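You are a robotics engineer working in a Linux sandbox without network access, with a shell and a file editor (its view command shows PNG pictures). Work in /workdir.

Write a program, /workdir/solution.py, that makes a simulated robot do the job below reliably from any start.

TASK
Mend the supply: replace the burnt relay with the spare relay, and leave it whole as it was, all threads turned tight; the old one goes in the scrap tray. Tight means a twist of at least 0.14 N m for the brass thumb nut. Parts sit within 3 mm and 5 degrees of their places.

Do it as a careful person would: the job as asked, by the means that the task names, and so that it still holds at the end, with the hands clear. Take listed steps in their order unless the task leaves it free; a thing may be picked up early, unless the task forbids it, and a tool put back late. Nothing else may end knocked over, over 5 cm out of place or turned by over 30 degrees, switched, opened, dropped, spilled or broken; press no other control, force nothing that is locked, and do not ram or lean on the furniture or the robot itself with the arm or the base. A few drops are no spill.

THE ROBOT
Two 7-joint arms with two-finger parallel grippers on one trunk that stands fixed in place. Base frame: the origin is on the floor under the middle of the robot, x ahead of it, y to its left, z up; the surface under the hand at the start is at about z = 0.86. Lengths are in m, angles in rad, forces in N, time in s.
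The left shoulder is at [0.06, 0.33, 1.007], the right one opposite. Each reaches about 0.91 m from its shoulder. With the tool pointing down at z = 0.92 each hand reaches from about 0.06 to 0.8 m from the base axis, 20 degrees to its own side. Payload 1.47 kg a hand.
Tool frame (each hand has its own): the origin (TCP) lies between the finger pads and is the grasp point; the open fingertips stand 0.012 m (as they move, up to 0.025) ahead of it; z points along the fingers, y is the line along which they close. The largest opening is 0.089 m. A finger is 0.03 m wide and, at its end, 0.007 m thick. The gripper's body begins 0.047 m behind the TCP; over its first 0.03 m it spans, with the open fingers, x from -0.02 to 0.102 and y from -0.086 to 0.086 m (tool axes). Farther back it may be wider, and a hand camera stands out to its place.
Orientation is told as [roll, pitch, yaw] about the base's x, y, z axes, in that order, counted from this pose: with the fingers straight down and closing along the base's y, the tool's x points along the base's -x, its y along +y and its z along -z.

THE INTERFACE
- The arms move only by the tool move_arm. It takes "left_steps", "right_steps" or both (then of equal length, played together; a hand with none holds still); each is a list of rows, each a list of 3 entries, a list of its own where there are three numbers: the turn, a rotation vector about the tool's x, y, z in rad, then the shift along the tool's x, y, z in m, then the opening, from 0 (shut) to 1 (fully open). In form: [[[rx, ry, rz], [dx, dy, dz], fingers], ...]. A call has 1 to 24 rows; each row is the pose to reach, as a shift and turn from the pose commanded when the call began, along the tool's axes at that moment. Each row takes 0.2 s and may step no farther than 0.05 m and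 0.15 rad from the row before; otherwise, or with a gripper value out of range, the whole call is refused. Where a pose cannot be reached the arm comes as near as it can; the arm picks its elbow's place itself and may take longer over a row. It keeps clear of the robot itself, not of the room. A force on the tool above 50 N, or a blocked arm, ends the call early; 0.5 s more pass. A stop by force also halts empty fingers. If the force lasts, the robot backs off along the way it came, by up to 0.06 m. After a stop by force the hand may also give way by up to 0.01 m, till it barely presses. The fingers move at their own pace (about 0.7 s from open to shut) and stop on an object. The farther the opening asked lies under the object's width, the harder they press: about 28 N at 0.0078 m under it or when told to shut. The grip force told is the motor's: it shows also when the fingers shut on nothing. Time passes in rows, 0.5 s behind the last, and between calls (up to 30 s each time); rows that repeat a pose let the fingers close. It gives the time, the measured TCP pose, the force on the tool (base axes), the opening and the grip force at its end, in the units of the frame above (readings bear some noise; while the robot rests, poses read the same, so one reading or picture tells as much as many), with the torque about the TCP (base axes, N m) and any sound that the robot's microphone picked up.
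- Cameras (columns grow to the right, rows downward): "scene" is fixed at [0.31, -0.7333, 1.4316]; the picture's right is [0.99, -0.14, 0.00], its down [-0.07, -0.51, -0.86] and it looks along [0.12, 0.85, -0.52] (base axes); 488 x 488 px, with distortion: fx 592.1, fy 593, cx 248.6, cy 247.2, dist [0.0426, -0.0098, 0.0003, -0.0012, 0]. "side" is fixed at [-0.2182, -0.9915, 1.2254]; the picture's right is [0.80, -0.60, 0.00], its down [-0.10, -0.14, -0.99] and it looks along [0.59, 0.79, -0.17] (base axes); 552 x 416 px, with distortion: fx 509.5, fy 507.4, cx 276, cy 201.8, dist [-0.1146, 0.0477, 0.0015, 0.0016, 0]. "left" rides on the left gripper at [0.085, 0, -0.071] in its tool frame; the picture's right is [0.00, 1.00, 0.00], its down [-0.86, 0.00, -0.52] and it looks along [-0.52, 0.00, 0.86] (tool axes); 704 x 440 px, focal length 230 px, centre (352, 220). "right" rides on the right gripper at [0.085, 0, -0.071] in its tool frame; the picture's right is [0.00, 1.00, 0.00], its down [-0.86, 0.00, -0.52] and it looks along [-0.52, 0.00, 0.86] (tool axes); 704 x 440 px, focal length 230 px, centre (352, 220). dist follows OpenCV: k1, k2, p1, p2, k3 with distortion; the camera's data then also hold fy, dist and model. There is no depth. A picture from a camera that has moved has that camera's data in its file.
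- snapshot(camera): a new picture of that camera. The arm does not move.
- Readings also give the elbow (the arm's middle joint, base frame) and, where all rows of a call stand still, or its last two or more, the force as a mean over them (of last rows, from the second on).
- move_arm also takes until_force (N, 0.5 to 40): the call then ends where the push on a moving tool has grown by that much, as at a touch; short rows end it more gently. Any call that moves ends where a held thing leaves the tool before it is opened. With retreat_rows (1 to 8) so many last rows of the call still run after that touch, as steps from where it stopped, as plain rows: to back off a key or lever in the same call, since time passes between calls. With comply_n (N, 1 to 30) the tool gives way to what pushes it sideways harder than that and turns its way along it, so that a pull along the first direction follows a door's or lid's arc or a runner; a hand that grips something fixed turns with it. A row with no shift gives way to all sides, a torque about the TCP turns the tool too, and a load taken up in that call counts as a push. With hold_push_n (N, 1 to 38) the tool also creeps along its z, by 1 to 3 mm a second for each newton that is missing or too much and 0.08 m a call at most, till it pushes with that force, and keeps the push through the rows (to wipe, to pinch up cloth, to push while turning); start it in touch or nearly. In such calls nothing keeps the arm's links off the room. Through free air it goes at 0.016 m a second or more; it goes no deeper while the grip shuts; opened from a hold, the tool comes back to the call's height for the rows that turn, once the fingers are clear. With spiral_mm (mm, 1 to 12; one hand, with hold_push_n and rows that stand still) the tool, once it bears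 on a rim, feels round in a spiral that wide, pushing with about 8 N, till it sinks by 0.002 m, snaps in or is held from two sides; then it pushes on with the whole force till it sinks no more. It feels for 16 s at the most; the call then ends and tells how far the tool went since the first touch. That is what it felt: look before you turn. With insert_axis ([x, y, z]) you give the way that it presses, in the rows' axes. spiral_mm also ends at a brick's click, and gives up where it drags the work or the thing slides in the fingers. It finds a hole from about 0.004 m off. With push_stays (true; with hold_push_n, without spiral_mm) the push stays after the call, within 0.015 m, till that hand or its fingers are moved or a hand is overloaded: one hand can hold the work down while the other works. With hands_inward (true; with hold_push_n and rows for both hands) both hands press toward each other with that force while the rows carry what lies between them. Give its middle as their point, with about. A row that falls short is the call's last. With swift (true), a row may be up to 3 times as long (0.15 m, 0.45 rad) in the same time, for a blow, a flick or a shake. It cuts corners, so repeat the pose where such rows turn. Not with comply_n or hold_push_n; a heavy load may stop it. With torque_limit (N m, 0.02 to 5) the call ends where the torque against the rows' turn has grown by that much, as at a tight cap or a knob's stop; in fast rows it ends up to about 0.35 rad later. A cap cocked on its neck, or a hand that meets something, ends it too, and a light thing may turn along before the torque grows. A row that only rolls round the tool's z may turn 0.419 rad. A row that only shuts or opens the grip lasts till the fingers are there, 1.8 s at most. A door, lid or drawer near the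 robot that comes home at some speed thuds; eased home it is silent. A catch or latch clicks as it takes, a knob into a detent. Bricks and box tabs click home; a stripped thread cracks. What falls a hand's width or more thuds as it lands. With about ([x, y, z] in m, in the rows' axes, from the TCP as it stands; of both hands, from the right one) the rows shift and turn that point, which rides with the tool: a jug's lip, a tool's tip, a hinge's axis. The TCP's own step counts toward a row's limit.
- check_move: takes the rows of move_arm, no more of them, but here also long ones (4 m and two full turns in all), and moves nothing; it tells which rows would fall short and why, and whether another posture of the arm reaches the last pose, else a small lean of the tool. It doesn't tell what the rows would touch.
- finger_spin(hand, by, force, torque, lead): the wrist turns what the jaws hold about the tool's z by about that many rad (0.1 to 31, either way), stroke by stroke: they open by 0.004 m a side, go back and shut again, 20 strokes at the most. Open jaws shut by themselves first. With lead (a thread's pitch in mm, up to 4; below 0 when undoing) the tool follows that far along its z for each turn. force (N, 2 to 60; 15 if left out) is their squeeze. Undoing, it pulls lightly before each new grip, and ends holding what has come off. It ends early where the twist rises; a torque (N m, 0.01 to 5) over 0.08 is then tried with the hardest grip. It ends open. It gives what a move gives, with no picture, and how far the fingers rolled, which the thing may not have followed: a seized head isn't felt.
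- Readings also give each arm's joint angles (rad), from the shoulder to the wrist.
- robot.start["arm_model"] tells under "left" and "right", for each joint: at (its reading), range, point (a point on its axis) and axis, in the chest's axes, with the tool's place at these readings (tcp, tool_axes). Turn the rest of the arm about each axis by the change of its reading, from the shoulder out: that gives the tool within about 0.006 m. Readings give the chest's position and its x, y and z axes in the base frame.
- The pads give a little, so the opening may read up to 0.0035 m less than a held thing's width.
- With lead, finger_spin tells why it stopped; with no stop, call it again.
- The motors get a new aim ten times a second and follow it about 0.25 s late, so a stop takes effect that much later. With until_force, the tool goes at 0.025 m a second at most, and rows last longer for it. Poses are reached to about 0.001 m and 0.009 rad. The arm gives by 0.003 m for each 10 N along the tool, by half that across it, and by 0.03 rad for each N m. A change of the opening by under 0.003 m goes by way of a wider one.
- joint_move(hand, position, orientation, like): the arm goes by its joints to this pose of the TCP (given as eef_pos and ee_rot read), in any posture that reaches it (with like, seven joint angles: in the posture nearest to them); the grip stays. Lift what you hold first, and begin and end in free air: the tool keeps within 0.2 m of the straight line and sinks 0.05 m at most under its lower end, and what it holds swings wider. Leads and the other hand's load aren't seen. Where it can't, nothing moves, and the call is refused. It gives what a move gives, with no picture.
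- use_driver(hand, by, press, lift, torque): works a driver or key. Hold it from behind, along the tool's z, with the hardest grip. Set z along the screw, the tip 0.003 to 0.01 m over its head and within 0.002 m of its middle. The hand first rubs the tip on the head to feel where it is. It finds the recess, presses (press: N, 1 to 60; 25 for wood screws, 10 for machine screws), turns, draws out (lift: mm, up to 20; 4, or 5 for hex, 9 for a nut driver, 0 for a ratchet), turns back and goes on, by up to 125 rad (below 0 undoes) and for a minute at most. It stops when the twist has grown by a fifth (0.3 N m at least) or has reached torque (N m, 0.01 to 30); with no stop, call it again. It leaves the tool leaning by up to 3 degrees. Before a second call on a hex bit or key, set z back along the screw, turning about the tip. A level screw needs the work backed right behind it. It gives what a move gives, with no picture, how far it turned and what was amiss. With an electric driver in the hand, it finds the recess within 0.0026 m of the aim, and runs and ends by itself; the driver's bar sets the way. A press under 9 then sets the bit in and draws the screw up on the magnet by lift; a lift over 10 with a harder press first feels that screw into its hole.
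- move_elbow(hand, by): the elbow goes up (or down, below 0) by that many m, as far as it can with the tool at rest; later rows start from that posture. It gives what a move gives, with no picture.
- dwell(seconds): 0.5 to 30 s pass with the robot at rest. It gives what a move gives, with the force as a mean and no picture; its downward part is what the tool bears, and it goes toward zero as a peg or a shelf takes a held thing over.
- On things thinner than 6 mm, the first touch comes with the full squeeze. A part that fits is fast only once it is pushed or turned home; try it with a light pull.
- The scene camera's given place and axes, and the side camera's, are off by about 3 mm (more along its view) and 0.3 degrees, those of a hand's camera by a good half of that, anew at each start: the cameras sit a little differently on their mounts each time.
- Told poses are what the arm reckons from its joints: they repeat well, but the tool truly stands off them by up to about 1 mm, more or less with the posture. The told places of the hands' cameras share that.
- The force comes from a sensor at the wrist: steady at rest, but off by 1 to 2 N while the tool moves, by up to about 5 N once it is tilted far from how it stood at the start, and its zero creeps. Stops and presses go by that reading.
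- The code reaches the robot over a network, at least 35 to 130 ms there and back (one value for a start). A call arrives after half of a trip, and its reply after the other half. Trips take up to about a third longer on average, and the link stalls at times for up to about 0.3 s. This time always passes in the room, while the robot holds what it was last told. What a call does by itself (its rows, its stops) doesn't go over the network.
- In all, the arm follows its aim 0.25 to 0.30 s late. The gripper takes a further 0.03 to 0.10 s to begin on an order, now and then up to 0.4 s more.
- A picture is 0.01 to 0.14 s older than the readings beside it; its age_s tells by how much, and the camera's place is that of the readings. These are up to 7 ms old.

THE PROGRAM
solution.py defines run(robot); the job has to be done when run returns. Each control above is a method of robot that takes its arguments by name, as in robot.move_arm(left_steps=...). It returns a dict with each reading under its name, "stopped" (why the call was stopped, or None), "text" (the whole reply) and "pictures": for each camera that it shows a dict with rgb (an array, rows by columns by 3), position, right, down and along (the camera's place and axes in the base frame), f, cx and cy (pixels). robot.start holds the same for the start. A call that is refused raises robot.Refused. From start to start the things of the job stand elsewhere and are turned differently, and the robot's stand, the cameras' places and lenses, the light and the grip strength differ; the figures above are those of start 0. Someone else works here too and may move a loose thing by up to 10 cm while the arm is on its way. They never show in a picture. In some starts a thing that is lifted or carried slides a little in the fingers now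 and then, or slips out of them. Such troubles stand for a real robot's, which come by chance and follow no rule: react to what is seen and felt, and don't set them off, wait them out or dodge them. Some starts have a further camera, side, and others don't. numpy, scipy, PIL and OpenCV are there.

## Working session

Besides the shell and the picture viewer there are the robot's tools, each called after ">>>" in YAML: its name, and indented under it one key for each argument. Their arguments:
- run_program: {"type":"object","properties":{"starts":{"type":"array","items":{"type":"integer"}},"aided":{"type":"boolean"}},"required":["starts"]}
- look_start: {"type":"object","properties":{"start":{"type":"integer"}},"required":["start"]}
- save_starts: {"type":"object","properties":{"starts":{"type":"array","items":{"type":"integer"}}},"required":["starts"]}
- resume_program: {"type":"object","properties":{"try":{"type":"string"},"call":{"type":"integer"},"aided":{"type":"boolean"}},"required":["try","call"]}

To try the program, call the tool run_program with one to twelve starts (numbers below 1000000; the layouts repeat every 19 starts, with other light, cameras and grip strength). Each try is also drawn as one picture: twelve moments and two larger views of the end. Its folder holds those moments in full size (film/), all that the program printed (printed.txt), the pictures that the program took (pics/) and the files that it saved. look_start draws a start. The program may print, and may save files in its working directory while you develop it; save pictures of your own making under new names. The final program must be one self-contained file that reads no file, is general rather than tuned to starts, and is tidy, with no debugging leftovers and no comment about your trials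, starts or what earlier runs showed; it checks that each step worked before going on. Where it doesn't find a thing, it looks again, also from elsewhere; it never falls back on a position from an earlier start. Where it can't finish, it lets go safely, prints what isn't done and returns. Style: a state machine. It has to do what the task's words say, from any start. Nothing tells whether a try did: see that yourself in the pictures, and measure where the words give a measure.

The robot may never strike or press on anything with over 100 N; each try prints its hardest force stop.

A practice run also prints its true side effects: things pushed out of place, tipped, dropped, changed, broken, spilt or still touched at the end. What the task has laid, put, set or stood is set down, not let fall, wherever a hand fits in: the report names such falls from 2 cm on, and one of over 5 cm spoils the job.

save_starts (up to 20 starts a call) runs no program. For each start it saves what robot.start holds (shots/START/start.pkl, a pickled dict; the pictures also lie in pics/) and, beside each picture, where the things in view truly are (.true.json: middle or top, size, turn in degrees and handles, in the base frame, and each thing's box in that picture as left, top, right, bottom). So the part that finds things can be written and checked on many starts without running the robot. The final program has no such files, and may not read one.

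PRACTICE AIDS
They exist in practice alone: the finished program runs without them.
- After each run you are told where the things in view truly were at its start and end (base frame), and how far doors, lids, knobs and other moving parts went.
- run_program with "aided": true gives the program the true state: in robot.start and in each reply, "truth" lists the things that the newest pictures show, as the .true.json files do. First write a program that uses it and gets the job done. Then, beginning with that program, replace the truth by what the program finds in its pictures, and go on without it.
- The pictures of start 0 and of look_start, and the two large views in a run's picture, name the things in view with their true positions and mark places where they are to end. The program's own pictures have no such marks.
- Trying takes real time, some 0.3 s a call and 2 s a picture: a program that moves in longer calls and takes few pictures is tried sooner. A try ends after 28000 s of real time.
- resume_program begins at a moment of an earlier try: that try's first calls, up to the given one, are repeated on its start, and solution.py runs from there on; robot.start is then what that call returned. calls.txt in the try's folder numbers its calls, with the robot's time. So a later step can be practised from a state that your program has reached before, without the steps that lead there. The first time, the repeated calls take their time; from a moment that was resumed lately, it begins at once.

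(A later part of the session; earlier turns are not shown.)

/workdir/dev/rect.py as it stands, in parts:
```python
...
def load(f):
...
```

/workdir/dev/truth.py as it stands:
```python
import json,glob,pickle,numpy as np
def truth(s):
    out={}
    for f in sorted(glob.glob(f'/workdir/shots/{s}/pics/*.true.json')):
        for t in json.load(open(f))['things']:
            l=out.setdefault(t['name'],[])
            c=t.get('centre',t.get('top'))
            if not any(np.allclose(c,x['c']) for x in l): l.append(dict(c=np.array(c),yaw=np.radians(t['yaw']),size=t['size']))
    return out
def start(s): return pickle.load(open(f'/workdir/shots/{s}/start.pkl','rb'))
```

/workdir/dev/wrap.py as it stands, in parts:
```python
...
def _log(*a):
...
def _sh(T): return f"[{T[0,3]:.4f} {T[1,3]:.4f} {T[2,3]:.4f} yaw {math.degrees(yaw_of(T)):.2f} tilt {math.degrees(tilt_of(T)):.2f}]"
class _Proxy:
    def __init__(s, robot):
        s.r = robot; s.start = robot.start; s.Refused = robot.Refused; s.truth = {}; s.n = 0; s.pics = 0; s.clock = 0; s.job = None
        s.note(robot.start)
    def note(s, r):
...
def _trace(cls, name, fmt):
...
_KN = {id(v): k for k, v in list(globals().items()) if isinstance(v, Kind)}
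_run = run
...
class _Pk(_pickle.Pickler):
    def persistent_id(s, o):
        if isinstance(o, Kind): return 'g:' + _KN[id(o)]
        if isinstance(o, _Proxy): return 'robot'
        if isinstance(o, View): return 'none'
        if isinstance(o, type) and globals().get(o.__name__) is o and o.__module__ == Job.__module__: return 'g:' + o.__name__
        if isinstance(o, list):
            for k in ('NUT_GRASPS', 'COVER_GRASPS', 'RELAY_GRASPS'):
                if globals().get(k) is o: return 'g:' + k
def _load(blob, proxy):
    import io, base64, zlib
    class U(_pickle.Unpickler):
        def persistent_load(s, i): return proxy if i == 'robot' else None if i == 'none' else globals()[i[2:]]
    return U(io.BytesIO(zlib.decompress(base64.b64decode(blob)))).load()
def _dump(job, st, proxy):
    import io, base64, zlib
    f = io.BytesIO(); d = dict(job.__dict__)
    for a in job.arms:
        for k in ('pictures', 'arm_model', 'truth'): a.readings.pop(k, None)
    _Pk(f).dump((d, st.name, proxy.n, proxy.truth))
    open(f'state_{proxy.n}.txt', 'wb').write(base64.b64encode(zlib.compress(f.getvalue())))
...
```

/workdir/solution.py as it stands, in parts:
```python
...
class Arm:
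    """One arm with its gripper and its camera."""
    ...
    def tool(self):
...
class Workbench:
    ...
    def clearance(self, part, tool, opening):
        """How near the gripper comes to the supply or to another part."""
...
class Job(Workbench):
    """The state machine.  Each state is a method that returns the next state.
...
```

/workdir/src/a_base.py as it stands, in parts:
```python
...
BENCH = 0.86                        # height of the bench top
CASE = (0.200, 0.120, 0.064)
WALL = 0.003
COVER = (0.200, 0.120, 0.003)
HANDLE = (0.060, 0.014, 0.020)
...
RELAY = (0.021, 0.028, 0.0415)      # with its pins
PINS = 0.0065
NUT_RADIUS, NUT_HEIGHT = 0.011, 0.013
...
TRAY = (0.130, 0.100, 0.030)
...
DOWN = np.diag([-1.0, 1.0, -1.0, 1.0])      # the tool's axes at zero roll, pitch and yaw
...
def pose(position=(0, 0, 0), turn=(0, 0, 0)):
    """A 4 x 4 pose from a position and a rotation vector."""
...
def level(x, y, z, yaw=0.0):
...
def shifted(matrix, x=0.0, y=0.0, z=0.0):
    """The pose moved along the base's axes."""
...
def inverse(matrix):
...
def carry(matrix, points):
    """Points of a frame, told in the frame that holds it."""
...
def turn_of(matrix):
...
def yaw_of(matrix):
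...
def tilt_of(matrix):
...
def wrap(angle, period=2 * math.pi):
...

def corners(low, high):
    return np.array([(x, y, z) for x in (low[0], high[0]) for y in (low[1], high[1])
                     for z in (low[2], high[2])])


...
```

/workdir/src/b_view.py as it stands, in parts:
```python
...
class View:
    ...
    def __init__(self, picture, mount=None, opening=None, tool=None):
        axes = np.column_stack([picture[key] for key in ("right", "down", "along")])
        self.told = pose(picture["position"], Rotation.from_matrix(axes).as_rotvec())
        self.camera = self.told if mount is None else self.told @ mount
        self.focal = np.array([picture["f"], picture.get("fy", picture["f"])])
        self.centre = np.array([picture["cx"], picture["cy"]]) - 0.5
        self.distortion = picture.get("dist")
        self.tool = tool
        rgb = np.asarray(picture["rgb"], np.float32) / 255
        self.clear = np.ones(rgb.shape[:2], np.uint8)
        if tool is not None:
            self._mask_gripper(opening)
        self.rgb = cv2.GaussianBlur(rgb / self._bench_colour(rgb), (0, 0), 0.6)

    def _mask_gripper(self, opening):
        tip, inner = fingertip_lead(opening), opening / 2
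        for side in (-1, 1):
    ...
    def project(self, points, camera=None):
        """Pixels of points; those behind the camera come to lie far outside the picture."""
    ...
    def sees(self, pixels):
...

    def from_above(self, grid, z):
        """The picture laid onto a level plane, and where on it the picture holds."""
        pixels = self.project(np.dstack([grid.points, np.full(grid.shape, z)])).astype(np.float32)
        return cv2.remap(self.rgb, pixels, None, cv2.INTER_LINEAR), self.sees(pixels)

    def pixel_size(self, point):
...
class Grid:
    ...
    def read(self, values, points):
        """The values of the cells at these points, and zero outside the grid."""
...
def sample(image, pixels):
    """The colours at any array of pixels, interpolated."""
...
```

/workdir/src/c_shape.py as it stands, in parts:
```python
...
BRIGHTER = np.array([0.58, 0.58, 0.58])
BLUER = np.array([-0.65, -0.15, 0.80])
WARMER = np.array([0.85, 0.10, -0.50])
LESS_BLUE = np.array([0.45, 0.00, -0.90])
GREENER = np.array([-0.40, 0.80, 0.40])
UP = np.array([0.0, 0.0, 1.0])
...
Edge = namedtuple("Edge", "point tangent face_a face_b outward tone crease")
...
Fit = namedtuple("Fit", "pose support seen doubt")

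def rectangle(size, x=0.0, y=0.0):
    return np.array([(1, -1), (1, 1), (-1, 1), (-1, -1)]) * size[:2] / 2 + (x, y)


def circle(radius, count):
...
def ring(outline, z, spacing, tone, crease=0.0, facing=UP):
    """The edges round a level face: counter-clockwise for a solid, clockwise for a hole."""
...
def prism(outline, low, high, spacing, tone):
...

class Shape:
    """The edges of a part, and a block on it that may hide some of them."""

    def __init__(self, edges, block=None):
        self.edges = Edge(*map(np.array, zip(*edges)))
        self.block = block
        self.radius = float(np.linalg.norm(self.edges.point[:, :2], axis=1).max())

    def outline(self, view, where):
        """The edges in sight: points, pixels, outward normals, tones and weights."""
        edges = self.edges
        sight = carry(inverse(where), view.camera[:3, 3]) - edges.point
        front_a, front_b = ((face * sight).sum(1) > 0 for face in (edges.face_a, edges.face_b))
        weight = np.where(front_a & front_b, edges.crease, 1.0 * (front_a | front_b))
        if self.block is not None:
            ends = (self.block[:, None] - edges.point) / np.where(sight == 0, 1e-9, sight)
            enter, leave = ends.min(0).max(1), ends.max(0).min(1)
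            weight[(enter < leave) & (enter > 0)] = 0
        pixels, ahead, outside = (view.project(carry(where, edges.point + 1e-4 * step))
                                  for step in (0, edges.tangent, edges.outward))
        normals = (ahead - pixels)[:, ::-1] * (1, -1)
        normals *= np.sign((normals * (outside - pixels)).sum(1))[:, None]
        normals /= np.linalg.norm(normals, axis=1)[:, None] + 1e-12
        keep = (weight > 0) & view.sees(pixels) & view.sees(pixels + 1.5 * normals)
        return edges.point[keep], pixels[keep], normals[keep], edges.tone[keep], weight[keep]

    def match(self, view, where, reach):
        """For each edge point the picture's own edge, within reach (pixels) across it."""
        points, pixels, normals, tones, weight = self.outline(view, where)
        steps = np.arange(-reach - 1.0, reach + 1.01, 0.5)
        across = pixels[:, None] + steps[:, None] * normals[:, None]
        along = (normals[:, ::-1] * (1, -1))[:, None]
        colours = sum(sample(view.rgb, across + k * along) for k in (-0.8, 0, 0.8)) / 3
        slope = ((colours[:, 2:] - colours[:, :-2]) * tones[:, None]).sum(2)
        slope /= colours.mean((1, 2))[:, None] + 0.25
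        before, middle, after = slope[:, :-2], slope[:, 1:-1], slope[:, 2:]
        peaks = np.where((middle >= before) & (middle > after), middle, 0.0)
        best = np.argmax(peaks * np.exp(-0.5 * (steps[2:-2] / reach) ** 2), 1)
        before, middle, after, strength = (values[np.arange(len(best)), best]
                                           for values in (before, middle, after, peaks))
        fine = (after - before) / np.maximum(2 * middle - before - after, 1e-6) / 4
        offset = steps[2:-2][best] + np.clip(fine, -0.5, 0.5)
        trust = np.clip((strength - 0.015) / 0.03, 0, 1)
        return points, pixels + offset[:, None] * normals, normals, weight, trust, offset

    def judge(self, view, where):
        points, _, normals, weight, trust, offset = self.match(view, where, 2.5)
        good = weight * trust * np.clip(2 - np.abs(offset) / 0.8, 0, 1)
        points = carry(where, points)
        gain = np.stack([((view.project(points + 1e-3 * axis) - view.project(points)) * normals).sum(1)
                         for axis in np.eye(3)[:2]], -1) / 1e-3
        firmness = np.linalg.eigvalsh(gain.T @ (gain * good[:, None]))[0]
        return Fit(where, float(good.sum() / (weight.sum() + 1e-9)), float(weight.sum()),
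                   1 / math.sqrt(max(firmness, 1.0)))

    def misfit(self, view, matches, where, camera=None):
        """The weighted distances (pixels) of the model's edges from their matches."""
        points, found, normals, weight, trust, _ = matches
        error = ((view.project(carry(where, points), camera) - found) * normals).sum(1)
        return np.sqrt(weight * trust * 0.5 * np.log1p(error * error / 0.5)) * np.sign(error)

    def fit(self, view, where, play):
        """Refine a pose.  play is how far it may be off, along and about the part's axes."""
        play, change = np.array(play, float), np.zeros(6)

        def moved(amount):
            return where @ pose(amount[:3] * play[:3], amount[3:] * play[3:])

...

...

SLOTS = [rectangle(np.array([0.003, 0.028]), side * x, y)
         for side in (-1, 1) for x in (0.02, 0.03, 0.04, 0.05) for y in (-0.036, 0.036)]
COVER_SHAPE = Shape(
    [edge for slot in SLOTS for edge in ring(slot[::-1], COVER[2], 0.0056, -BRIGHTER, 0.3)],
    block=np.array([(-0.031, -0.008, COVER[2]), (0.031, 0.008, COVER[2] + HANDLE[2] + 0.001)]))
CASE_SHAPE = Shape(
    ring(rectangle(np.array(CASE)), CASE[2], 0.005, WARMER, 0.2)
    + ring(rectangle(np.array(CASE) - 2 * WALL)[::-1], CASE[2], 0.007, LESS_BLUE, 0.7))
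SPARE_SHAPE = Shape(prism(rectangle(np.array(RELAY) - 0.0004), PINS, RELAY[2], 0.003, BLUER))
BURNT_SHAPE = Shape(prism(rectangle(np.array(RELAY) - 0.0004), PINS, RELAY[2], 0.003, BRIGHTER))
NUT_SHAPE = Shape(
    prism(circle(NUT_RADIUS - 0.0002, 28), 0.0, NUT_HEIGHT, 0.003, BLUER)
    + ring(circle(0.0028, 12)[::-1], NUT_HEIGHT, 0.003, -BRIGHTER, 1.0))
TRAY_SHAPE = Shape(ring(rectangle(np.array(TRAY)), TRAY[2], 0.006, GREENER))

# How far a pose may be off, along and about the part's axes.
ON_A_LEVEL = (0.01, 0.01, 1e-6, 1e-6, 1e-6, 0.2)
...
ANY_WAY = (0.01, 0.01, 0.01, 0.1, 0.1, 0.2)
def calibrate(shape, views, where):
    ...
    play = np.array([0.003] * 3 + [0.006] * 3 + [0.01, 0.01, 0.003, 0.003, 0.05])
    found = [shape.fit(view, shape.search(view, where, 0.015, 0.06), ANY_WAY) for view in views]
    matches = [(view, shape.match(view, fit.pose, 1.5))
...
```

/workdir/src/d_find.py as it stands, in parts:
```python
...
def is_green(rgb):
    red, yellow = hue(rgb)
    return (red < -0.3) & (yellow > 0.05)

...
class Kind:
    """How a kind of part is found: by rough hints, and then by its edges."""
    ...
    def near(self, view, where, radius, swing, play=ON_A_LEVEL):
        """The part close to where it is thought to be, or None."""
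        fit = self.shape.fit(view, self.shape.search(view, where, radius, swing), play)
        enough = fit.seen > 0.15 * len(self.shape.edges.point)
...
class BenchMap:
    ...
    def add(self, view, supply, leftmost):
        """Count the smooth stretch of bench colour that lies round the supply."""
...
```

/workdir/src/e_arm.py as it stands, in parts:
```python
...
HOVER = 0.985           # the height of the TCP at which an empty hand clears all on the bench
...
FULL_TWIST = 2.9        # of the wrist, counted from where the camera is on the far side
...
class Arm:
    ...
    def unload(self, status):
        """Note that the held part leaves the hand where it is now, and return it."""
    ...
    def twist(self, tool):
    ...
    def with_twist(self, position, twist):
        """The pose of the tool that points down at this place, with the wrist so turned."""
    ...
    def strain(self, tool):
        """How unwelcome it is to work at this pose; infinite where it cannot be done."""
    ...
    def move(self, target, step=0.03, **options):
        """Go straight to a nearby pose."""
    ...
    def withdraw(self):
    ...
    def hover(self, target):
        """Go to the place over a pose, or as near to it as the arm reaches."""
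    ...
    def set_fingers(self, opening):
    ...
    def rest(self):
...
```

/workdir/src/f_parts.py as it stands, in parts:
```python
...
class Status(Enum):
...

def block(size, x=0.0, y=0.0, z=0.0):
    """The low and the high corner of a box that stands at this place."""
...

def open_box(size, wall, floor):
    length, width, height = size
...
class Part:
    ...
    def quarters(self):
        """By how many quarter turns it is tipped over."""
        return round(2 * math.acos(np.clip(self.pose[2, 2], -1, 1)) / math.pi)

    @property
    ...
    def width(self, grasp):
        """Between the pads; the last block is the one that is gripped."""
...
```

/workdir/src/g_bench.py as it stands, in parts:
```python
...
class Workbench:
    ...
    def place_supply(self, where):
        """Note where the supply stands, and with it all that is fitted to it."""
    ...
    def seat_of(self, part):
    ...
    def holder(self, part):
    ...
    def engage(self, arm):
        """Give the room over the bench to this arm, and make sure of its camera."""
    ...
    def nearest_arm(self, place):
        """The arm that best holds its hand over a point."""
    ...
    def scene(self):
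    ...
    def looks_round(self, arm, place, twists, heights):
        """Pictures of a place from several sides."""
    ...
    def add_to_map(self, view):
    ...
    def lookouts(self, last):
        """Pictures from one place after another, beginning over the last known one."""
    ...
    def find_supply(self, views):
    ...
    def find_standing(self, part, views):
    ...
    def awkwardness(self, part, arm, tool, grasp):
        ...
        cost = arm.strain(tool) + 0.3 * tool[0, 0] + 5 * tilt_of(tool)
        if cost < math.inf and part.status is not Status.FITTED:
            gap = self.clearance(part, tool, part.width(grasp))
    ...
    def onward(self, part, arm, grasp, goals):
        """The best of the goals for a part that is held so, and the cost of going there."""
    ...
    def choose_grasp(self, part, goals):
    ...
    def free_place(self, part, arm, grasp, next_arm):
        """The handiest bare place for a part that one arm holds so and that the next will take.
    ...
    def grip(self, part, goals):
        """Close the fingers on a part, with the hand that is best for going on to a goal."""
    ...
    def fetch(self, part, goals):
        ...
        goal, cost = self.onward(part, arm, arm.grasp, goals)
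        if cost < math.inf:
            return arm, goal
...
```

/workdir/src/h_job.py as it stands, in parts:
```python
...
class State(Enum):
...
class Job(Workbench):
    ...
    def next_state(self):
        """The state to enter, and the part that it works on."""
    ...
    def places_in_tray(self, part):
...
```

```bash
            raise Setback("the board with the socket is not to be seen")
        if green[1] > green[0]:
            self.supply = self.supply @ HALF_TURN
            self.nuts[0].seat, self.nuts[1].seat = self.nuts[1].seat, self.nuts[0].seat
        self.place_supply(self.supply)
        self.socket_found = True

    def pull_relay(self, relay):
        arm = self.grip(relay, self.places_in_tray(relay))
        arm.rise(0.03, 0.002, comply_n=2.0)

    def scrap_relay(self, relay):
        arm, place = self.fetch(relay, self.places_in_tray(relay))
        if arm:
            arm.hover(place @ arm.grasp)
            before = self.tray.pose
            self.look_at(self.tray, arm)
            self.land(arm, shifted(place, *(self.tray.pose - before)[:2, 3]))
            self.check_tray(arm)

    def turn_up(self, part):
        """Give a part that is tipped over a quarter turn toward standing upright."""
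        arm = self.engage(self.turner(part))
        grasp, turned = self.tipping(part, arm, part.pose)
        arm.set_fingers(part.width(grasp) + FINGER_ROOM)
        arm.hover(part.pose @ grasp)
        self.close_on(arm, part, grasp)
        arm.rise(0.035)
        arm.move(shifted(turned @ arm.grasp, z=0.035))
        self.land(arm, turned)
        part.status = Status.LOST

    def plug_spare(self, spare):
        arm, goal = self.fetch(spare, [self.seat_of(spare), self.seat_of(spare) @ HALF_TURN])
        if not arm:
            return
        way_round = inverse(self.seat_of(spare)) @ goal
        self.over_case(arm, goal @ arm.grasp)
        self.look_at_load(arm, self.look_at_supply(arm))
        seated = self.seat_of(spare) @ way_round @ arm.grasp
        arm.move(at_height(seated, HOVER + 0.01))
        self.descend(arm, shifted(seated, z=0.016))
        arm.ease_to(shifted(seated, z=0.010))
        slack = arm.push
        arm.feel_down(0.014)
        reply = arm.play([np.eye(4)] * 12, hold_push_n=28.0, comply_n=2.0)
        arm.ease_off(slack)
        if "snap" not in reply["text"] and arm.tool[2, 3] - seated[2, 3] > 0.002:
            arm.rise(0.02, 0.002, comply_n=2.0)
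            raise Setback("the spare relay did not go into its socket")
        self.let_go(arm, Status.FITTED)
        self.over_case(arm, arm.tool)
        self.height_over_seat(spare, self.look_at_supply(arm))

    def fit_cover(self, cover):
        arm, goal = self.fetch(cover, [self.seat_of(cover), self.seat_of(cover) @ HALF_TURN])
        if not arm:
            return
        way_round = inverse(self.seat_of(cover)) @ goal
        above = at_height(goal @ arm.grasp, HOVER + 0.035)
        beside = min((above @ pose((0, side * 0.17, 0)) for side in (-1, 1)),
                     key=lambda tool: tool[0, 3] + 9 * (abs(arm.twist(tool)) > FULL_TWIST))
        arm.travel(arm.within_reach(beside))
        self.look_at_supply(arm)
        arm.hover(self.seat_of(cover) @ way_round @ arm.grasp)
        self.look_at_load(arm, arm.look())
        seated = self.seat_of(cover) @ way_round @ arm.grasp
        self.descend(arm, shifted(seated, z=0.022))
        arm.ease_to(shifted(seated, z=0.016))
        arm.feel_down(0.02)
        if arm.tool[2, 3] - seated[2, 3] > 0.002:
            arm.play([np.eye(4)] * 2, hold_push_n=5.0, spiral_mm=3.0)
        if arm.tool[2, 3] - seated[2, 3] > 0.002:
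            arm.rise(0.018, 0.003)
            raise Setback("the cover did not go over the studs")
        self.let_go(arm, Status.FITTED)
        self.look_at_supply(arm)

    def start_nut(self, nut):
        arm = self.nearest_arm(self.seat_of(nut)[:2, 3])
        over = self.over_stud(arm, nut)
        goals = [levelled(over, self.seat_of(nut)[2, 3]) @ level(0, 0, 0, turn)
                 for turn in np.arange(16) * math.pi / 8]
        arm, _ = self.fetch(nut, goals)
        if not arm:
            return
        arm.hover(self.over_stud(arm, nut))
        self.look_at_load(arm, self.look_at_supply(arm))
        seated = level(*self.seat_of(nut)[:3, 3], yaw_of(arm.held)) @ arm.grasp
        self.descend(arm, shifted(seated, z=0.018))
        arm.ease_to(shifted(seated, z=0.0125))
        arm.feel_down(0.015)
        if arm.tool[2, 3] - seated[2, 3] > THREAD_START + 0.0025:
            arm.play([np.eye(4)] * 2, hold_push_n=4.0, spiral_mm=3.0)
        if abs(arm.tool[2, 3] - seated[2, 3] - THREAD_START) > 0.0025:
            arm.rise(0.015, 0.003)
            raise Setback("the nut did not go onto its stud")
        arm.unload(Status.FITTED)
        nut.pose, nut.rise = self.seat_of(nut), THREAD_START
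        self.stroke(arm, nut, 1, 0.0)
        arm.set_fingers(NUT_GAP)

    def tighten_nut(self, nut):
        arm = self.round_nut(nut)
        stops = 0
        for _ in range(11):
            self.wind_back(arm, 1)
            stopped = self.stroke(arm, nut, 1, 2 * NUT_RADIUS - 0.0035, torque_limit=0.08)
            stops = stops + 1 if stopped else 0
            if stops == 2:
                break
        self.wind_back(arm, 0)
        arm.call("finger_spin", hand=arm.name, by=4.0, lead=1000 * PITCH, torque=0.24)
        borne = self.twist_borne(arm)
        arm.hover(self.over_stud(arm, nut))
        nut.rise = self.height_over_seat(nut, self.look_at_supply(arm))
        if borne < TIGHT + 0.01:
            raise Setback(f"the nut bears only {borne:.2f} N m")
        print(f"A nut is on its seat and bears a twist of {borne:.2f} N m.")
        nut.tight = True

    def inspect(self, _):
        self.inspected = True

    def finish(self):
        for arm in self.arms:
            arm.park()
        print("finished", [(part.name, part.status.name) for part in self.parts], self.inspected)

    # What the states have in common.

    def over_stud(self, arm, nut):
        """The hand's pose above a nut's seat, with the camera over the cover to see its slots."""
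        seat = self.seat_of(nut)
        outward = seat[:2, 3] - self.supply[:2, 3]
        tool = level(*seat[:2, 3], HOVER, math.atan2(outward[1], outward[0])) @ DOWN
        return arm.with_twist(tool[:3, 3], np.clip(arm.twist(tool), -END_TWIST, END_TWIST))

    def round_nut(self, nut):
        """Bring the open fingers round a nut that is on its stud."""
        arm = self.engage(self.nearest_arm(nut.pose[:2, 3]))
        if arm.strain(self.over_stud(arm, nut)) == math.inf:
            raise Setback("a nut is out of reach")
        arm.set_fingers(NUT_GAP)
        arm.travel(self.over_stud(arm, nut))
        self.look_at_supply(arm)
        grip = (nut.pose @ nut.UPRIGHT_GRASPS[0])[2, 3] + np.clip(nut.rise, 0.0005, THREAD_START)
        target = at_height(self.over_stud(arm, nut), grip)
        self.descend(arm, shifted(target, z=0.005))
        arm.ease_to(target)
        return arm

    def stroke(self, arm, nut, way, opening, **options):
        """Turn a nut as far as the wrist goes: clockwise if way is 1, back if it is -1."""
        arm.set_fingers(opening)
        if not -0.005 < arm.width - 2 * NUT_RADIUS < 0.002:
            arm.set_fingers(NUT_GAP)
            nut.status = Status.LOST
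            raise Setback("the fingers did not close on the nut")
        before = arm.twist(arm.tool)
        angle = before + way * END_TWIST
        stopped = arm.roll(angle, PITCH * angle / (2 * math.pi), **options)["stopped"]
        nut.rise += PITCH * (arm.twist(arm.tool) - before) / (2 * math.pi)
        return stopped

    def wind_back(self, arm, way):
        arm.set_fingers(NUT_GAP)
        arm.roll(arm.twist(arm.tool) - way * END_TWIST)

    def twist_borne(self, arm):
        """Turn on a nut in small steps, and read the twist that it bears at rest."""
        arm.rest()
        zero, borne = arm.twisting, 0.0
        arm.set_fingers(0.0)
        for _ in range(20):
            arm.roll(0.02)
            arm.rest()
            borne = max(borne, arm.twisting - zero)
            if borne > TIGHT + 0.05:
                break
        arm.set_fingers(NUT_GAP)
        return borne

    def height_over_seat(self, part, view):
        fit = part.kind.near(view, part.pose, 0.0, 0.0, (0.0005, 0.0005, 0.01, 1e-6, 1e-6, 0.02))
        return fit.pose[2, 3] - part.pose[2, 3] if fit else math.inf

    def places_in_tray(self, part):
        lies = [part.kind.shape.lie(part.quarters, k * math.pi / 2) for k in range(4)]
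        return [level(*self.tray.pose[:2, 3], BENCH + TRAY_FLOOR, k * math.pi / 4) @ lie
                for k in range(8) for lie in lies]

    def check_tray(self, arm):
        """See whether something lies in the tray; if not, the burnt relay is lost."""
        view = arm.look()
        floor = Grid((-0.045, -0.032), (0.046, 0.033), 0.002).points.reshape(-1, 2)
        pixels = view.project(carry(self.tray.pose, np.column_stack([floor, np.full(len(floor), 0.02)])))
        filled = view.sees(pixels) & ~is_red(sample(view.rgb, pixels))
        self.burnt.status = Status.SCRAPPED if filled.sum() > 60 else Status.LOST
        if self.burnt.status is Status.LOST:
            raise Setback("the burnt relay is not in the tray")


def run(robot):
    Job(robot).run()
E
```

```text
(no output)
```

```bash
cd /workdir; python3 - <<'E'
p='src/c_shape.py'; s=open(p).read()
a=s.index('class Shape:'); b=s.index('SLOTS = [')
new='''class Shape:
    """A part's edges, its middle, the corners on which it may rest, and a block that hides edges."""

    def __init__(self, edges, height, corners=None, block=None, round_=False):
        self.edges = Edge(*map(np.array, zip(*edges)))
        self.centre = np.array([0.0, 0.0, height])
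        self.corners = np.vstack([self.edges.point, np.zeros(3)]) if corners is None else corners
        self.block, self.round = block, round_
        self.radius = float(np.linalg.norm(self.edges.point - self.centre, axis=1).max())

    def bottom(self, where):
        return float(carry(where, self.corners)[:, 2].min())

    def lie(self, quarters, spin):
        """How it rests on the origin when spun about its axis and then tipped toward -x."""
        turned = pose(turn=(0, -quarters * math.pi / 2, 0)) @ level(0, 0, 0, spin)
        return shifted(turned, *-carry(turned, self.centre)[:2], -self.bottom(turned))

    def moved(self, where, shift, turn):
        """The pose shifted, and turned about the part's middle, by the base's axes."""
        if self.round:
            turn = turn - (turn @ where[:3, 2]) * where[:3, 2]
        middle = carry(where, self.centre)
        return pose(middle + shift, turn) @ shifted(where, *-middle)

    def outline(self, view, where):
        """The edges in sight: points, pixels, outward normals, tones and weights."""
        edges = self.edges
        sight = carry(inverse(where), view.camera[:3, 3]) - edges.point
        front_a, front_b = ((face * sight).sum(1) > 0 for face in (edges.face_a, edges.face_b))
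        weight = np.where(front_a & front_b, edges.crease, 1.0 * (front_a | front_b))
        if self.block is not None:
            ends = (self.block[:, None] - edges.point) / np.where(sight == 0, 1e-9, sight)
            enter, leave = ends.min(0).max(1), ends.max(0).min(1)
            weight[(enter < leave) & (enter > 0)] = 0
        pixels, ahead, outside = (view.project(carry(where, edges.point + 1e-4 * step))
                                  for step in (0, edges.tangent, edges.outward))
        normals = (ahead - pixels)[:, ::-1] * (1, -1)
        normals *= np.sign((normals * (outside - pixels)).sum(1))[:, None]
        normals /= np.linalg.norm(normals, axis=1)[:, None] + 1e-12
        keep = (weight > 0) & view.sees(pixels) & view.sees(pixels + 1.5 * normals)
        return edges.point[keep], pixels[keep], normals[keep], edges.tone[keep], weight[keep]

    def match(self, view, where, reach):
        """For each edge point the picture's own edge, within reach (pixels) across it."""
        points, pixels, normals, tones, weight = self.outline(view, where)
        steps = np.arange(-reach - 1.0, reach + 1.01, 0.5)
        across = pixels[:, None] + steps[:, None] * normals[:, None]
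        along = (normals[:, ::-1] * (1, -1))[:, None]
        colours = sum(sample(view.rgb, across + k * along) for k in (-0.8, 0, 0.8)) / 3
        slope = contrast(colours[:, 2:] - colours[:, :-2], tones[:, None])
        slope /= colours.mean((1, 2))[:, None] + 0.25
        before, middle, after = slope[:, :-2], slope[:, 1:-1], slope[:, 2:]
        peaks = np.where((middle >= before) & (middle > after), middle, 0.0)
        best = np.argmax(peaks * np.exp(-0.5 * (steps[2:-2] / reach) ** 2), 1)
        before, middle, after, strength = (values[np.arange(len(best)), best]
                                           for values in (before, middle, after, peaks))
        fine = (after - before) / np.maximum(2 * middle - before - after, 1e-6) / 4
        offset = steps[2:-2][best] + np.clip(fine, -0.5, 0.5)
        trust = np.clip((strength - 0.015) / 0.03, 0, 1)
        return points, pixels + offset[:, None] * normals, normals, weight, trust, offset

    def judge(self, views, where):
        borne, seen, firmness = 0.0, 1e-9, np.zeros((2, 2))
        for view in views:
            points, _, normals, weight, trust, offset = self.match(view, where, 2.5)
            good = weight * trust * np.clip(2 - np.abs(offset) / 0.8, 0, 1)
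            points = carry(where, points)
            gain = np.stack([((view.project(points + step) - view.project(points)) * normals).sum(1)
                             for step in 1e-3 * np.eye(3)[:2]], -1) / 1e-3
            borne, seen = borne + good.sum(), seen + weight.sum()
            firmness += gain.T @ (gain * good[:, None])
        return Fit(where, borne / seen, seen, 1 / math.sqrt(max(np.linalg.eigvalsh(firmness)[0], 1.0)))

    def misfit(self, view, matches, where, camera=None):
        """The weighted distances (pixels) of the model's edges from their matches."""
        points, found, normals, weight, trust, _ = matches
        error = ((view.project(carry(where, points), camera) - found) * normals).sum(1)
        return np.sqrt(weight * trust * 0.5 * np.log1p(error * error / 0.5)) * np.sign(error)

    def fit(self, views, where, play):
        """Refine a pose.  play is how far it may be off, along and about the base's axes."""
        change = np.zeros(6)

        def changed(amount):
            return self.moved(where, *(amount * play).reshape(2, 3))

        def residuals(amount):
            trial = changed(amount)
            return np.concatenate([self.misfit(*pair, trial) for pair in zip(views, matches)] + [amount])

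        for reach in (3.0, 2.0, 1.5):
            matches = [self.match(view, changed(change), reach) for view in views]
            change = least_squares(residuals, change, method="lm", max_nfev=60).x
        return self.judge(views, changed(change))

    def search(self, views, where, radius, swing):
        """The best pose on a grid of level shifts (up to radius) and turns (up to swing)."""
        step = 1.3 * min(view.pixel_size(where[:3, 3]) for view in views)
        line = np.arange(-round(radius / step), round(radius / step) + 1) * step
        shifts = np.array([(x, y, 0) for x in line for y in line if math.hypot(x, y) <= radius + step])
        turns = math.ceil(swing / min(0.12, 1.3 * step / self.radius))
        if self.round and tilt_of(where) < 0.1:
            swing = turns = 0
        best = (-np.inf, where)
        for turn in np.linspace(-swing, swing, 2 * turns + 1):
            turned, score, seen = self.moved(where, 0, turn * UP), 0.0, 5.0
            for view in views:
                points, _, normals, tones, weight = self.outline(view, turned)
                pixels = view.project(carry(turned, points) + shifts[:, None])
                score += np.tanh(contrast(view.slope(pixels, normals), tones) / 0.08) @ weight
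                seen += weight.sum()
            k = int(np.argmax(score))
            if score[k] / seen > best[0]:
                best = (score[k] / seen, shifted(turned, *shifts[k]))
        return best[1]


'''
s=s[:a]+new+s[b:]
s=s.replace('''def rectangle(size''','''def contrast(change, tones):
    """How well changes of colour agree with the ones that are looked for."""
    return (change * tones).sum(-1)


def rectangle(size''')
a=s.index('COVER_SHAPE = Shape('); b=s.index('# How far a pose may be off')
s=s[:a]+'''COVER_SHAPE = Shape(
    [edge for slot in SLOTS for edge in ring(slot[::-1], COVER[2], 0.0056, -BRIGHTER, 0.3)],
    COVER[2], corners(*block(COVER)), block(np.add(HANDLE, 0.002), z=COVER[2]))
CASE_SHAPE = Shape(
    ring(rectangle(np.array(CASE)), CASE[2], 0.005, WARMER, 0.2)
    + ring(rectangle(np.array(CASE) - 2 * WALL)[::-1], CASE[2], 0.007, LESS_BLUE, 0.7), CASE[2])
SPARE_SHAPE = Shape(prism(rectangle(np.array(RELAY) - 0.0004), PINS, RELAY[2], 0.003, BLUER), 0.024)
BURNT_SHAPE = Shape(prism(rectangle(np.array(RELAY) - 0.0004), PINS, RELAY[2], 0.003, BRIGHTER), 0.024)
NUT_SHAPE = Shape(
    prism(circle(NUT_RADIUS - 0.0002, 28), 0.0, NUT_HEIGHT, 0.003, BLUER)
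    + ring(circle(0.0028, 12)[::-1], NUT_HEIGHT, 0.003, -BRIGHTER, 1.0), 0.0075, round_=True)
TRAY_SHAPE = Shape(ring(rectangle(np.array(TRAY)), TRAY[2], 0.006, GREENER), TRAY[2])

'''+s[b:]
s=s.replace("along and about the part's axes.\nON_A","along and about the base's axes.\nON_A")
s=s.replace("shape.fit(view, shape.search(view, where, 0.015, 0.06), ANY_WAY)","shape.fit([view], shape.search([view], where, 0.015, 0.06), ANY_WAY)")
open(p,'w').write(s)

p='src/b_view.py'; s=open(p).read()
s=s.replace('''(0, 0), 0.6)

''','''(0, 0), 0.6)
        self.slopes = [cv2.Sobel(self.rgb, cv2.CV_32F, 1 - k, k, scale=0.125) for k in (0, 1)]

''')
s=s.replace('''    def from_above(''','''    def slope(self, pixels, directions):
        """How fast the colour changes at these pixels, in these directions."""
        u, v = np.moveaxis(np.clip(np.round(pixels), 0, np.array(self.clear.shape[::-1]) - 1), -1, 0)
        u, v = u.astype(int), v.astype(int)
        change = sum(self.slopes[k][v, u] * directions[..., k, None] for k in (0, 1))
        return change * self.clear[v, u, None]

    def from_above(''')
open(p,'w').write(s)

p='src/f_parts.py'; s=open(p).read()
a=s.index('def block('); b=s.index('def open_box')
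blk=s[a:b]; s=s[:a]+s[b:]; open(p,'w').write(s)
p='src/a_base.py'; s=open(p).read()
s=s.replace('def corners(',blk+'def corners('); open(p,'w').write(s)

p='src/d_find.py'; s=open(p).read()
s=s.replace("self.shape.fit(view, self.shape.search(view, where, radius, swing), play)","self.shape.fit([view], self.shape.search([view], where, radius, swing), play)")
s=s.replace("return (red < -0.3) & (yellow > 0.05)","return (red < -0.15) & (yellow > 0.05)")
open(p,'w').write(s)

p='dev/wrap.py'; s=open(p).read()
a=s.index('def _dump(job')
s=s[:a]+'''def _dump(job, proxy):
    import io, base64, zlib
    f = io.BytesIO(); d = dict(job.__dict__)
    for a in job.arms:
        for k in ('pictures', 'arm_model', 'truth'): a.readings.pop(k, None)
    _Pk(f).dump((d, None, proxy.n, proxy.truth))
    open(f'state_{proxy.n}.txt', 'wb').write(base64.b64encode(zlib.compress(f.getvalue())))
class _Stop(BaseException): pass
_HOOKS = []
def run(robot):
    global _LOG, print
    _LOG = open('log.txt', 'w'); proxy = _Proxy(robot); meta = open('views.jsonl', 'w')
    _print = print
    def print(*a, file=None, **k):
        _print(*a, file=_LOG, flush=True)
        if file is None: _print(f"t={proxy.clock}", *a)
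    _near = Kind.near; depth = [0]
    def near(self, view, where, *a, **k):
        fit = _near(self, view, where, *a, **k)
        if not depth[0]: _log('    near', _KN[id(self)], 'from', _sh(where), '->', f"{_sh(fit.pose)} s={fit.support:.2f} n={fit.seen:.0f} d={1000*fit.doubt:.2f}" if fit else 'NONE')
        return fit
    Kind.near = near
    _any = Kind.anywhere
    def anywhere(self, view, *a):
        depth[0] += 1
        try: return _any(self, view, *a)
        finally: depth[0] -= 1
    Kind.anywhere = anywhere
    _look = Arm.look
    def look(self):
        v = _look(self)
        meta.write(_json.dumps(dict(pic=proxy.pics, call=proxy.n, hand=self.name, width=self.width, tool=self.tool.tolist(), mount=None if self.mount is None else self.mount.tolist(), load=self.load and self.load.name, grasp=None if self.grasp is None else self.grasp.tolist(), truth=proxy.truth, state=proxy.state, part=proxy.part and proxy.part.name, supply=None if proxy.job.supply is None else proxy.job.supply.tolist())) + '\\n'); meta.flush()
        return v
    Arm.look = look
    _trace(Workbench, 'search', lambda r, s, name, *a, **k: f"search {name} -> {_sh(r)}")
    _trace(Workbench, 'locate', lambda r, s, part, *a, **k: f"locate {part.name} -> {_sh(r)} centre {np.round(carry(r, part.kind.shape.centre), 4)} axis {np.round(r[:3, 2], 2)}")
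    _trace(Workbench, 'free_place', lambda r, s, part, *a: f"free_place {part.name} -> {_sh(r)}")
    _trace(Workbench, 'choose_grasp', lambda r, s, part, *a: f"grasp {part.name} {r[0].name} {_sh(r[1])} clear {1000 * s.clearance(part, part.pose @ r[1], part.width(r[1])):.1f}")
    _trace(Workbench, 'look_at_load', lambda r, s, arm, *a: f"load in tool {_sh(inverse(arm.grasp))}")
    _trace(Workbench, 'calibrate', lambda r, s, arm: f"mount {arm.name} {np.round(arm.mount[:3,3]*1000,2)} {np.round(turn_of(arm.mount)*1000,1)}")
    for hook in _HOOKS: hook(proxy)
    for st in State:
        if hasattr(Job, st.name.lower()):
            def mk(f, st):
                def g(self, part):
                    proxy.state = st.name; proxy.job = self; proxy.part = part; _log(f"=== {st.name} {part and part.name} t={proxy.clock} call {proxy.n}"); _dump(self, proxy); return f(self, part)
                return g
            setattr(Job, st.name.lower(), mk(getattr(Job, st.name.lower()), st))
    if hasattr(Job, 'height_over_seat'): _trace(Job, 'height_over_seat', lambda r, s, part, *a: f"height {part.name} {1000 * r:.2f}")
    try:
        if _RESUME:
            d, name, proxy.n, proxy.truth = _load(_RESUME, proxy); job = Job.__new__(Job); job.__dict__.update(d); proxy.clock = robot.start.get('clock', 0)
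            job.run()
        else: _run(proxy)
    except _Stop: pass
    except Exception:
        _log(_tb.format_exc()); _print(_tb.format_exc()[-600:])
    _log('END', proxy.clock, proxy.truth)
    if proxy.job is not None: cv2.imwrite('map.png', (np.clip(proxy.job.map.votes, 0, 5) * 50).astype(np.uint8)[::-1, ::-1])
'''
s=s.replace('''        if isinstance(o, list):
            for k in ('NUT_GRASPS', 'COVER_GRASPS', 'RELAY_GRASPS'):
                if globals().get(k) is o: return 'g:' + k
''','''        if isinstance(o, Status): return 's:' + o.name
''').replace("None if i == 'none' else globals()[i[2:]]","None if i == 'none' else Status[i[2:]] if i[0] == 's' else globals()[i[2:]]")
s=s.replace("s.job = None\n","s.job = None; s.part = None; s.after = None\n")
s=s.replace('''            return r
        return call''','''            return s.after(name, k, r) if s.after else r
        return call''')
open(p,'w').write(s)
E
cat > build.sh <<'E'
#!/bin/bash
# [HOOK=dev/x.py] build.sh [final | TRY CALL]
cd /workdir
if [ "$1" = final ]; then cat src/*.py > solution.py; else cat src/*.py dev/wrap.py $HOOK > solution.py
  if [ -n "$2" ]; then echo "_RESUME = '$(cat runs/$1/state_$2.txt)'" >> solution.py; fi
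fi
python3 -c "import ast;ast.parse(open('solution.py').read())" && python3 -c "import solution" && wc -l solution.py
E
./build.sh; python3 -m pyflakes solution.py 2>&1 | head; cat dev/t_plan.py | head -50
```

```text
1864 solution.py
python3.13: No module named pyflakes
import glob,sys,time
for _f in sorted(glob.glob('/workdir/src/*.py')): exec(compile(open(_f).read(),_f,'exec'))
sys.path.insert(0,'/workdir/dev')
from truth import *
def sh(T): return f"({T[0,3]:.3f},{T[1,3]:.3f},{math.degrees(yaw_of(T)):.0f})"
class R: pass
for s in map(int,sys.argv[1:]):
    r=R(); r.start=start(s); j=Job(r); t0=time.time()
    try:
        j.find_supply(j.first_views)
        for p in (j.tray,j.spare): j.find_loose(p,j.first_views)
        for v in j.first_views: j.add_to_map(v)
        t1=time.time()
        arm,g=j.choose_grasp(j.cover,[j.cover.pose]); j.cover_place=j.free_place(j.cover,[arm],g)
        o=f"{s} sup {sh(j.supply)} cover {arm.name[0]} {sh(j.cover_place)}"
        for n in j.nuts:
            a=j.nearest_arm(n.pose); n.status=Status.HELD; st=a.strain(a.with_twist(n.pose[:3,3],0)); n.pose=j.free_place(n,[a,a],NUT_GRASPS[0]); n.status=Status.LOOSE; o+=f" nut {a.name[0]}{st:.1f} {sh(n.pose)}"
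        j.cover.status=Status.LOOSE; j.cover.pose=j.cover_place
        side=1 if abs(wrap(yaw_of(j.supply)-truth(s)['supply cover'][0]['yaw']))<1 else -1
        j.burnt.seat=j.spare.seat=level(side*SOCKET_X,0,SOCKET_SEAT); j.place_supply(j.supply)
        G=j.places_in_tray(); a,g=j.choose_grasp(j.burnt,G); ok=min(a.strain(x@g) for x in G); o+=f" | burnt {a.name[0]} {math.degrees(yaw_of(g)):.0f}/{tilt_of(g):.2f} {ok:.1f}"
        if ok==math.inf: o+=' via '+sh(j.free_place(j.burnt,[a,j.nearest_arm(G[0])],g))
        seat=j.seat_of(j.spare); G=[seat,seat@level(0,0,0,math.pi)]; a,g=j.choose_grasp(j.spare,G); ok=min(a.strain(x@g) for x in G); o+=f" | spare {a.name[0]} {math.degrees(yaw_of(g)):.0f}/{tilt_of(g):.2f} {ok:.1f} cl {j.clearance(j.spare,j.spare.pose@g,0.042):.3f}"
        if ok==math.inf or tilt_of(g)>0.1: o+=' via '+sh(j.free_place(j.spare,[a,j.nearest_arm(G[0])],g))
        print(o,f"{t1-t0:.1f}s {time.time()-t1:.1f}s",flush=True)
    except Exception as e: print(s,'EXC',repr(e))
```

```bash
cd /workdir; cat > dev/t_plan.py <<'E'
import glob,sys,time,traceback
for _f in sorted(glob.glob('/workdir/src/*.py')): exec(compile(open(_f).read(),_f,'exec'))
sys.path.insert(0,'/workdir/dev')
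from truth import *
def sh(T): return f"({T[0,3]:.3f},{T[1,3]:.3f},{math.degrees(yaw_of(T)):.0f})"
class R: pass
for s in map(int,sys.argv[1:]):
    r=R(); r.start=start(s); j=Job(r); t0=time.time()
    try:
        j.find_supply(j.first_views)
        for p in (j.tray,j.spare): j.find_standing(p,j.first_views)
        for v in j.first_views: j.add_to_map(v)
        t1=time.time()
        arm,g=j.choose_grasp(j.cover,[j.cover.pose]); j.cover_place=j.free_place(j.cover,arm,g,arm)
        o=f"{s} sup {sh(j.supply)} cover {arm.name[0]} {sh(j.cover_place)}"
        for n in j.nuts:
            a=j.nearest_arm(n.pose[:2,3]); n.status=Status.HELD; st=a.strain(a.with_twist(n.pose[:3,3],0)); n.pose=a.with_twist(n.pose[:3,3],2.6)@DOWN; n.pose=j.free_place(n,a,n.UPRIGHT_GRASPS[0],a); n.status=Status.LOOSE; o+=f" nut {a.name[0]}{st:.1f} {sh(n.pose)}"
        j.cover.status=Status.LOOSE; j.cover.pose=j.cover_place
        if abs(wrap(yaw_of(j.supply)-truth(s)['supply cover'][0]['yaw']))>1: j.supply=j.supply@HALF_TURN
        j.place_supply(j.supply)
        G=j.places_in_tray(j.burnt); a,g=j.choose_grasp(j.burnt,G); ok=j.onward(j.burnt,a,g,G)[1]; o+=f" | burnt {a.name[0]} {math.degrees(yaw_of(g)):.0f}/{tilt_of(g):.2f} {ok:.1f} cl {j.clearance(j.burnt,j.burnt.pose@g,j.burnt.width(g)):.3f}"
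        j.burnt.status=Status.HELD
        if ok==math.inf: o+=' via '+sh(j.free_place(j.burnt,a,g,j.nearest_arm(G[0][:2,3])))
        seat=j.seat_of(j.spare); G=[seat,seat@HALF_TURN]; a,g=j.choose_grasp(j.spare,G); ok=j.onward(j.spare,a,g,G)[1]; o+=f" | spare {a.name[0]} {math.degrees(yaw_of(g)):.0f}/{tilt_of(g):.2f} {ok:.1f} cl {j.clearance(j.spare,j.spare.pose@g,j.spare.width(g)):.3f}"
        if ok==math.inf: o+=' via '+sh(j.free_place(j.spare,a,g,j.nearest_arm(G[0][:2,3])))
        print(o,f"{t1-t0:.0f}s {time.time()-t1:.0f}s",flush=True)
    except Exception as e: print(s,'EXC',repr(e),traceback.format_exc()[-400:])
E
(python3 dev/t_plan.py 0 1 2 3 4 5 6 7 8 9 > /tmp/p1.txt &  python3 dev/t_plan.py 10 11 12 13 14 15 16 17 18 > /tmp/p2.txt; wait); cat /tmp/p1.txt /tmp/p2.txt
```

```text
0 sup (0.497,-0.070,68) cover r (0.518,-0.350,42) nut r0.0 (0.342,-0.030,2) nut r0.0 (0.358,-0.222,-25) | burnt r 180/0.00 0.0 cl 0.025 | spare r 180/0.00 0.4 cl 0.013 3s 1s
1 sup (0.567,0.040,83) cover r (0.470,-0.222,60) nut l0.0 (0.422,0.178,-68) nut r0.0 (0.390,-0.046,-4) | burnt l -0/0.00 -0.2 cl 0.025 | spare l -0/0.00 0.2 cl 0.019 3s 1s
2 sup (0.645,-0.045,76) cover r (0.550,-0.286,95) nut l1.4 (0.502,0.034,-79) nut r0.0 (0.502,-0.046,-12) | burnt l 90/0.20 -0.3 cl 0.012 | spare r 180/0.00 -0.0 cl 0.090 3s 1s
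3 sup (0.594,0.038,95) cover r (0.502,-0.318,92) nut l0.0 (0.454,0.162,-68) nut r0.0 (0.470,-0.126,-19) | burnt l -0/0.00 -0.2 cl 0.025 | spare r -0/0.00 0.1 cl 0.064 3s 1s
4 sup (0.620,-0.102,96) cover r (0.502,-0.302,139) nut r0.0 (0.534,0.098,-3) nut r0.0 (0.454,-0.094,-14) | burnt l -0/0.35 -0.2 cl 0.003 | spare r -0/0.00 0.0 cl 0.109 3s 1s
5 sup (0.544,-0.006,153) cover r (0.678,-0.238,53) nut r0.0 (0.422,-0.126,-16) nut r0.0 (0.422,-0.222,-28) | burnt l 90/0.00 -0.1 cl 0.012 | spare r 180/0.00 -0.1 cl 0.084 3s 1s
6 sup (0.579,-0.113,64) cover r (0.486,-0.334,89) nut r0.0 (0.454,-0.014,-6) nut r0.0 (0.486,-0.526,-70) | burnt r 180/0.00 0.3 cl 0.025 | spare r -0/0.00 0.4 cl 0.083 3s 1s
7 sup (0.572,-0.018,106) cover r (0.518,-0.302,138) nut r0.0 (0.422,-0.078,-10) nut r0.0 (0.406,0.018,0) | burnt l -0/0.00 -0.2 cl 0.025 | spare r 180/0.00 0.1 cl 0.032 3s 1s
8 sup (0.503,-0.177,77) cover r (0.454,-0.510,20) nut r0.0 (0.374,-0.030,-1) nut r0.0 (0.374,-0.334,-46) | burnt r -0/0.00 -0.1 cl 0.025 | spare r 180/0.00 0.0 cl 0.072 3s 1s
9 sup (0.508,-0.170,99) cover r (0.342,-0.318,92) nut r0.0 (0.358,-0.014,2) nut r0.0 (0.326,-0.126,-8) | burnt r -0/0.00 -0.2 cl 0.025 | spare r -90/0.00 0.6 cl 0.027 3s 1s
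10 sup (0.454,0.068,158) cover r (0.454,-0.270,54) nut r0.0 (0.342,-0.062,-1) nut r0.0 (0.422,-0.078,-10) | burnt l 90/0.00 -0.1 cl 0.012 | spare r 180/0.00 -0.2 cl 0.102 3s 1s
11 sup (0.595,-0.088,70) cover r (0.582,-0.350,178) nut r0.0 (0.518,0.114,-1) nut r0.0 (0.486,0.034,-4) | burnt l 90/0.20 -0.1 cl 0.012 | spare r 90/0.20 inf cl 0.017 via (0.502,-0.222,-121) 3s 2s
12 sup (0.650,0.105,75) cover l (0.534,-0.110,47) nut l0.0 (0.502,0.178,-64) nut r0.7 (0.470,0.050,-2) | burnt l 180/0.00 -0.1 cl 0.025 | spare r -0/0.00 inf cl 0.102 via (0.438,-0.030,1) 3s 2s
13 sup (0.587,-0.188,67) cover r (0.502,-0.430,32) nut r0.0 (0.470,-0.046,-10) nut r0.0 (0.422,-0.158,-20) | burnt r 180/0.00 0.0 cl 0.025 | spare r -0/0.00 -0.0 cl 0.058 3s 1s
14 sup (0.507,0.034,111) cover r (0.470,-0.286,141) nut r0.0 (0.374,-0.062,-5) nut r0.0 (0.358,-0.142,-13) | burnt l -0/0.00 -0.2 cl 0.025 | spare r 180/0.00 -0.1 cl 0.026 3s 1s
15 sup (0.470,-0.154,129) cover r (0.614,0.034,78) nut r0.0 (0.374,-0.286,-37) nut r0.0 (0.358,-0.366,-52) | burnt r -0/0.00 -0.2 cl 0.025 | spare r 180/0.00 -0.1 cl 0.070 3s 1s
16 sup (0.532,0.032,119) cover r (0.470,-0.254,101) nut r0.0 (0.406,0.194,12) nut r0.0 (0.422,-0.078,-10) | burnt l -0/0.00 -0.2 cl 0.025 | spare r 180/0.00 -0.1 cl 0.114 3s 1s
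17 sup (0.548,-0.060,69) cover r (0.454,-0.286,96) nut r0.0 (0.422,0.066,3) nut r0.0 (0.406,-0.014,-3) | burnt l 180/0.00 -0.1 cl 0.025 | spare r 180/0.00 0.4 cl 0.063 3s 1s
18 sup (0.492,-0.038,100) cover r (0.422,-0.350,-3) nut r0.0 (0.326,-0.014,5) nut r0.0 (0.342,-0.126,-9) | burnt r -0/0.00 -0.2 cl 0.025 | spare r 180/0.00 0.1 cl 0.029 3s 1s
```

```bash
cd /workdir; python3 - <<'E'
p='src/g_bench.py'; s=open(p).read()
s=s.replace("if cost < math.inf and part.status is not Status.FITTED:","if cost < math.inf:")
open(p,'w').write(s)
E
cat > dev/h_data.py <<'E'

def _hook(proxy):
    rng = np.random.default_rng(int(abs(proxy.start['left_eef_pos'][1]) * 1e4) + 1)
    def drop(job, arm, tag):
        part = arm.unload(Status.LOST); arm.set_fingers(arm.width + 0.008); arm.rest()
        proxy.state = 'DROP ' + tag; _log('### DROP', tag, _sh(part.pose))
        job.scene(); posts = job.lookouts(part.pose)
        for _ in range(3): next(posts)
        name = [n for n in proxy.truth if part.name.split()[0] in n and 'case' not in n][0]
        c = min(proxy.truth[name], key=lambda t: math.dist(t[0], part.centre))
        _log('### LIES', tag, c); print('LIES', tag, c)
        proxy.state = 'CLOSE ' + tag
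        try: job.looks_round(job.engage(job.nearest_arm(c[0])), c[0], (-1.3, 1.3, 2.8), [HOVER + 0.02] * 3)
        except Setback as e: print(e)
        part.pose = level(*c[0][:2], BENCH); part.status = Status.LOOSE
    def go(job, until):
        for _ in range(14):
            state, part = job.next_state()
            if state is until: return
            try: getattr(job, state.name.lower())(part)
            except Setback as e:
                print(state.name, e)
                if 'slipped' in str(e): raise _Stop
        raise _Stop
    def off(r): return rng.uniform(-r, r, 2)
    def run(job):
        go(job, State.LIFT_COVER)
        for k, nut in enumerate(job.nuts):
            arm = job.grip(nut, [nut.pose])
            if k == 0:
                arm.hover(shifted(arm.with_twist(job.seat_of(job.nuts[1])[:3, 3], arm.twist(arm.tool)), *off(0.006)))
            else:
                arm.hover(shifted(arm.tool, 0.02, 0.0)); arm.move(arm.tool @ pose(turn=(0, rng.uniform(0.4, 0.8) * -np.sign(arm.tool[0, 0]), 0)))
            drop(job, arm, f'nut{k}')
        go(job, State.SCRAP_RELAY)
        arm = job.holder(job.burnt); arm.withdraw(); arm.move(shifted(arm.tool, *off(0.025))); drop(job, arm, 'burnt')
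        arm = job.grip(job.spare, [job.seat_of(job.spare)]); arm.withdraw()
        if rng.random() < 0.6: arm.hover(shifted(arm.with_twist(job.seat_of(job.spare)[:3, 3], arm.twist(arm.tool)), *off(0.03)))
        else: arm.move(arm.tool @ pose(turn=(0, 0.3 * -np.sign(arm.tool[0, 0]), 0)))
        drop(job, arm, 'spare')
        arm = job.grip(job.cover, [job.seat_of(job.cover)]); start = arm.tool; goal = job.seat_of(job.cover) @ arm.grasp
        if abs(arm.twist(goal)) > FULL_TWIST: goal = goal @ HALF_TURN
        u = rng.uniform(0.55, 1.0)
        arm.hover(arm.with_twist(start[:3, 3] + u * (goal[:3, 3] - start[:3, 3]), arm.twist(start) + u * (arm.twist(goal) - arm.twist(start))))
        drop(job, arm, 'cover')
    Job.run = run
_HOOKS.append(_hook)
E
HOOK=dev/h_data.py ./build.sh
```

```text
1911 solution.py
```

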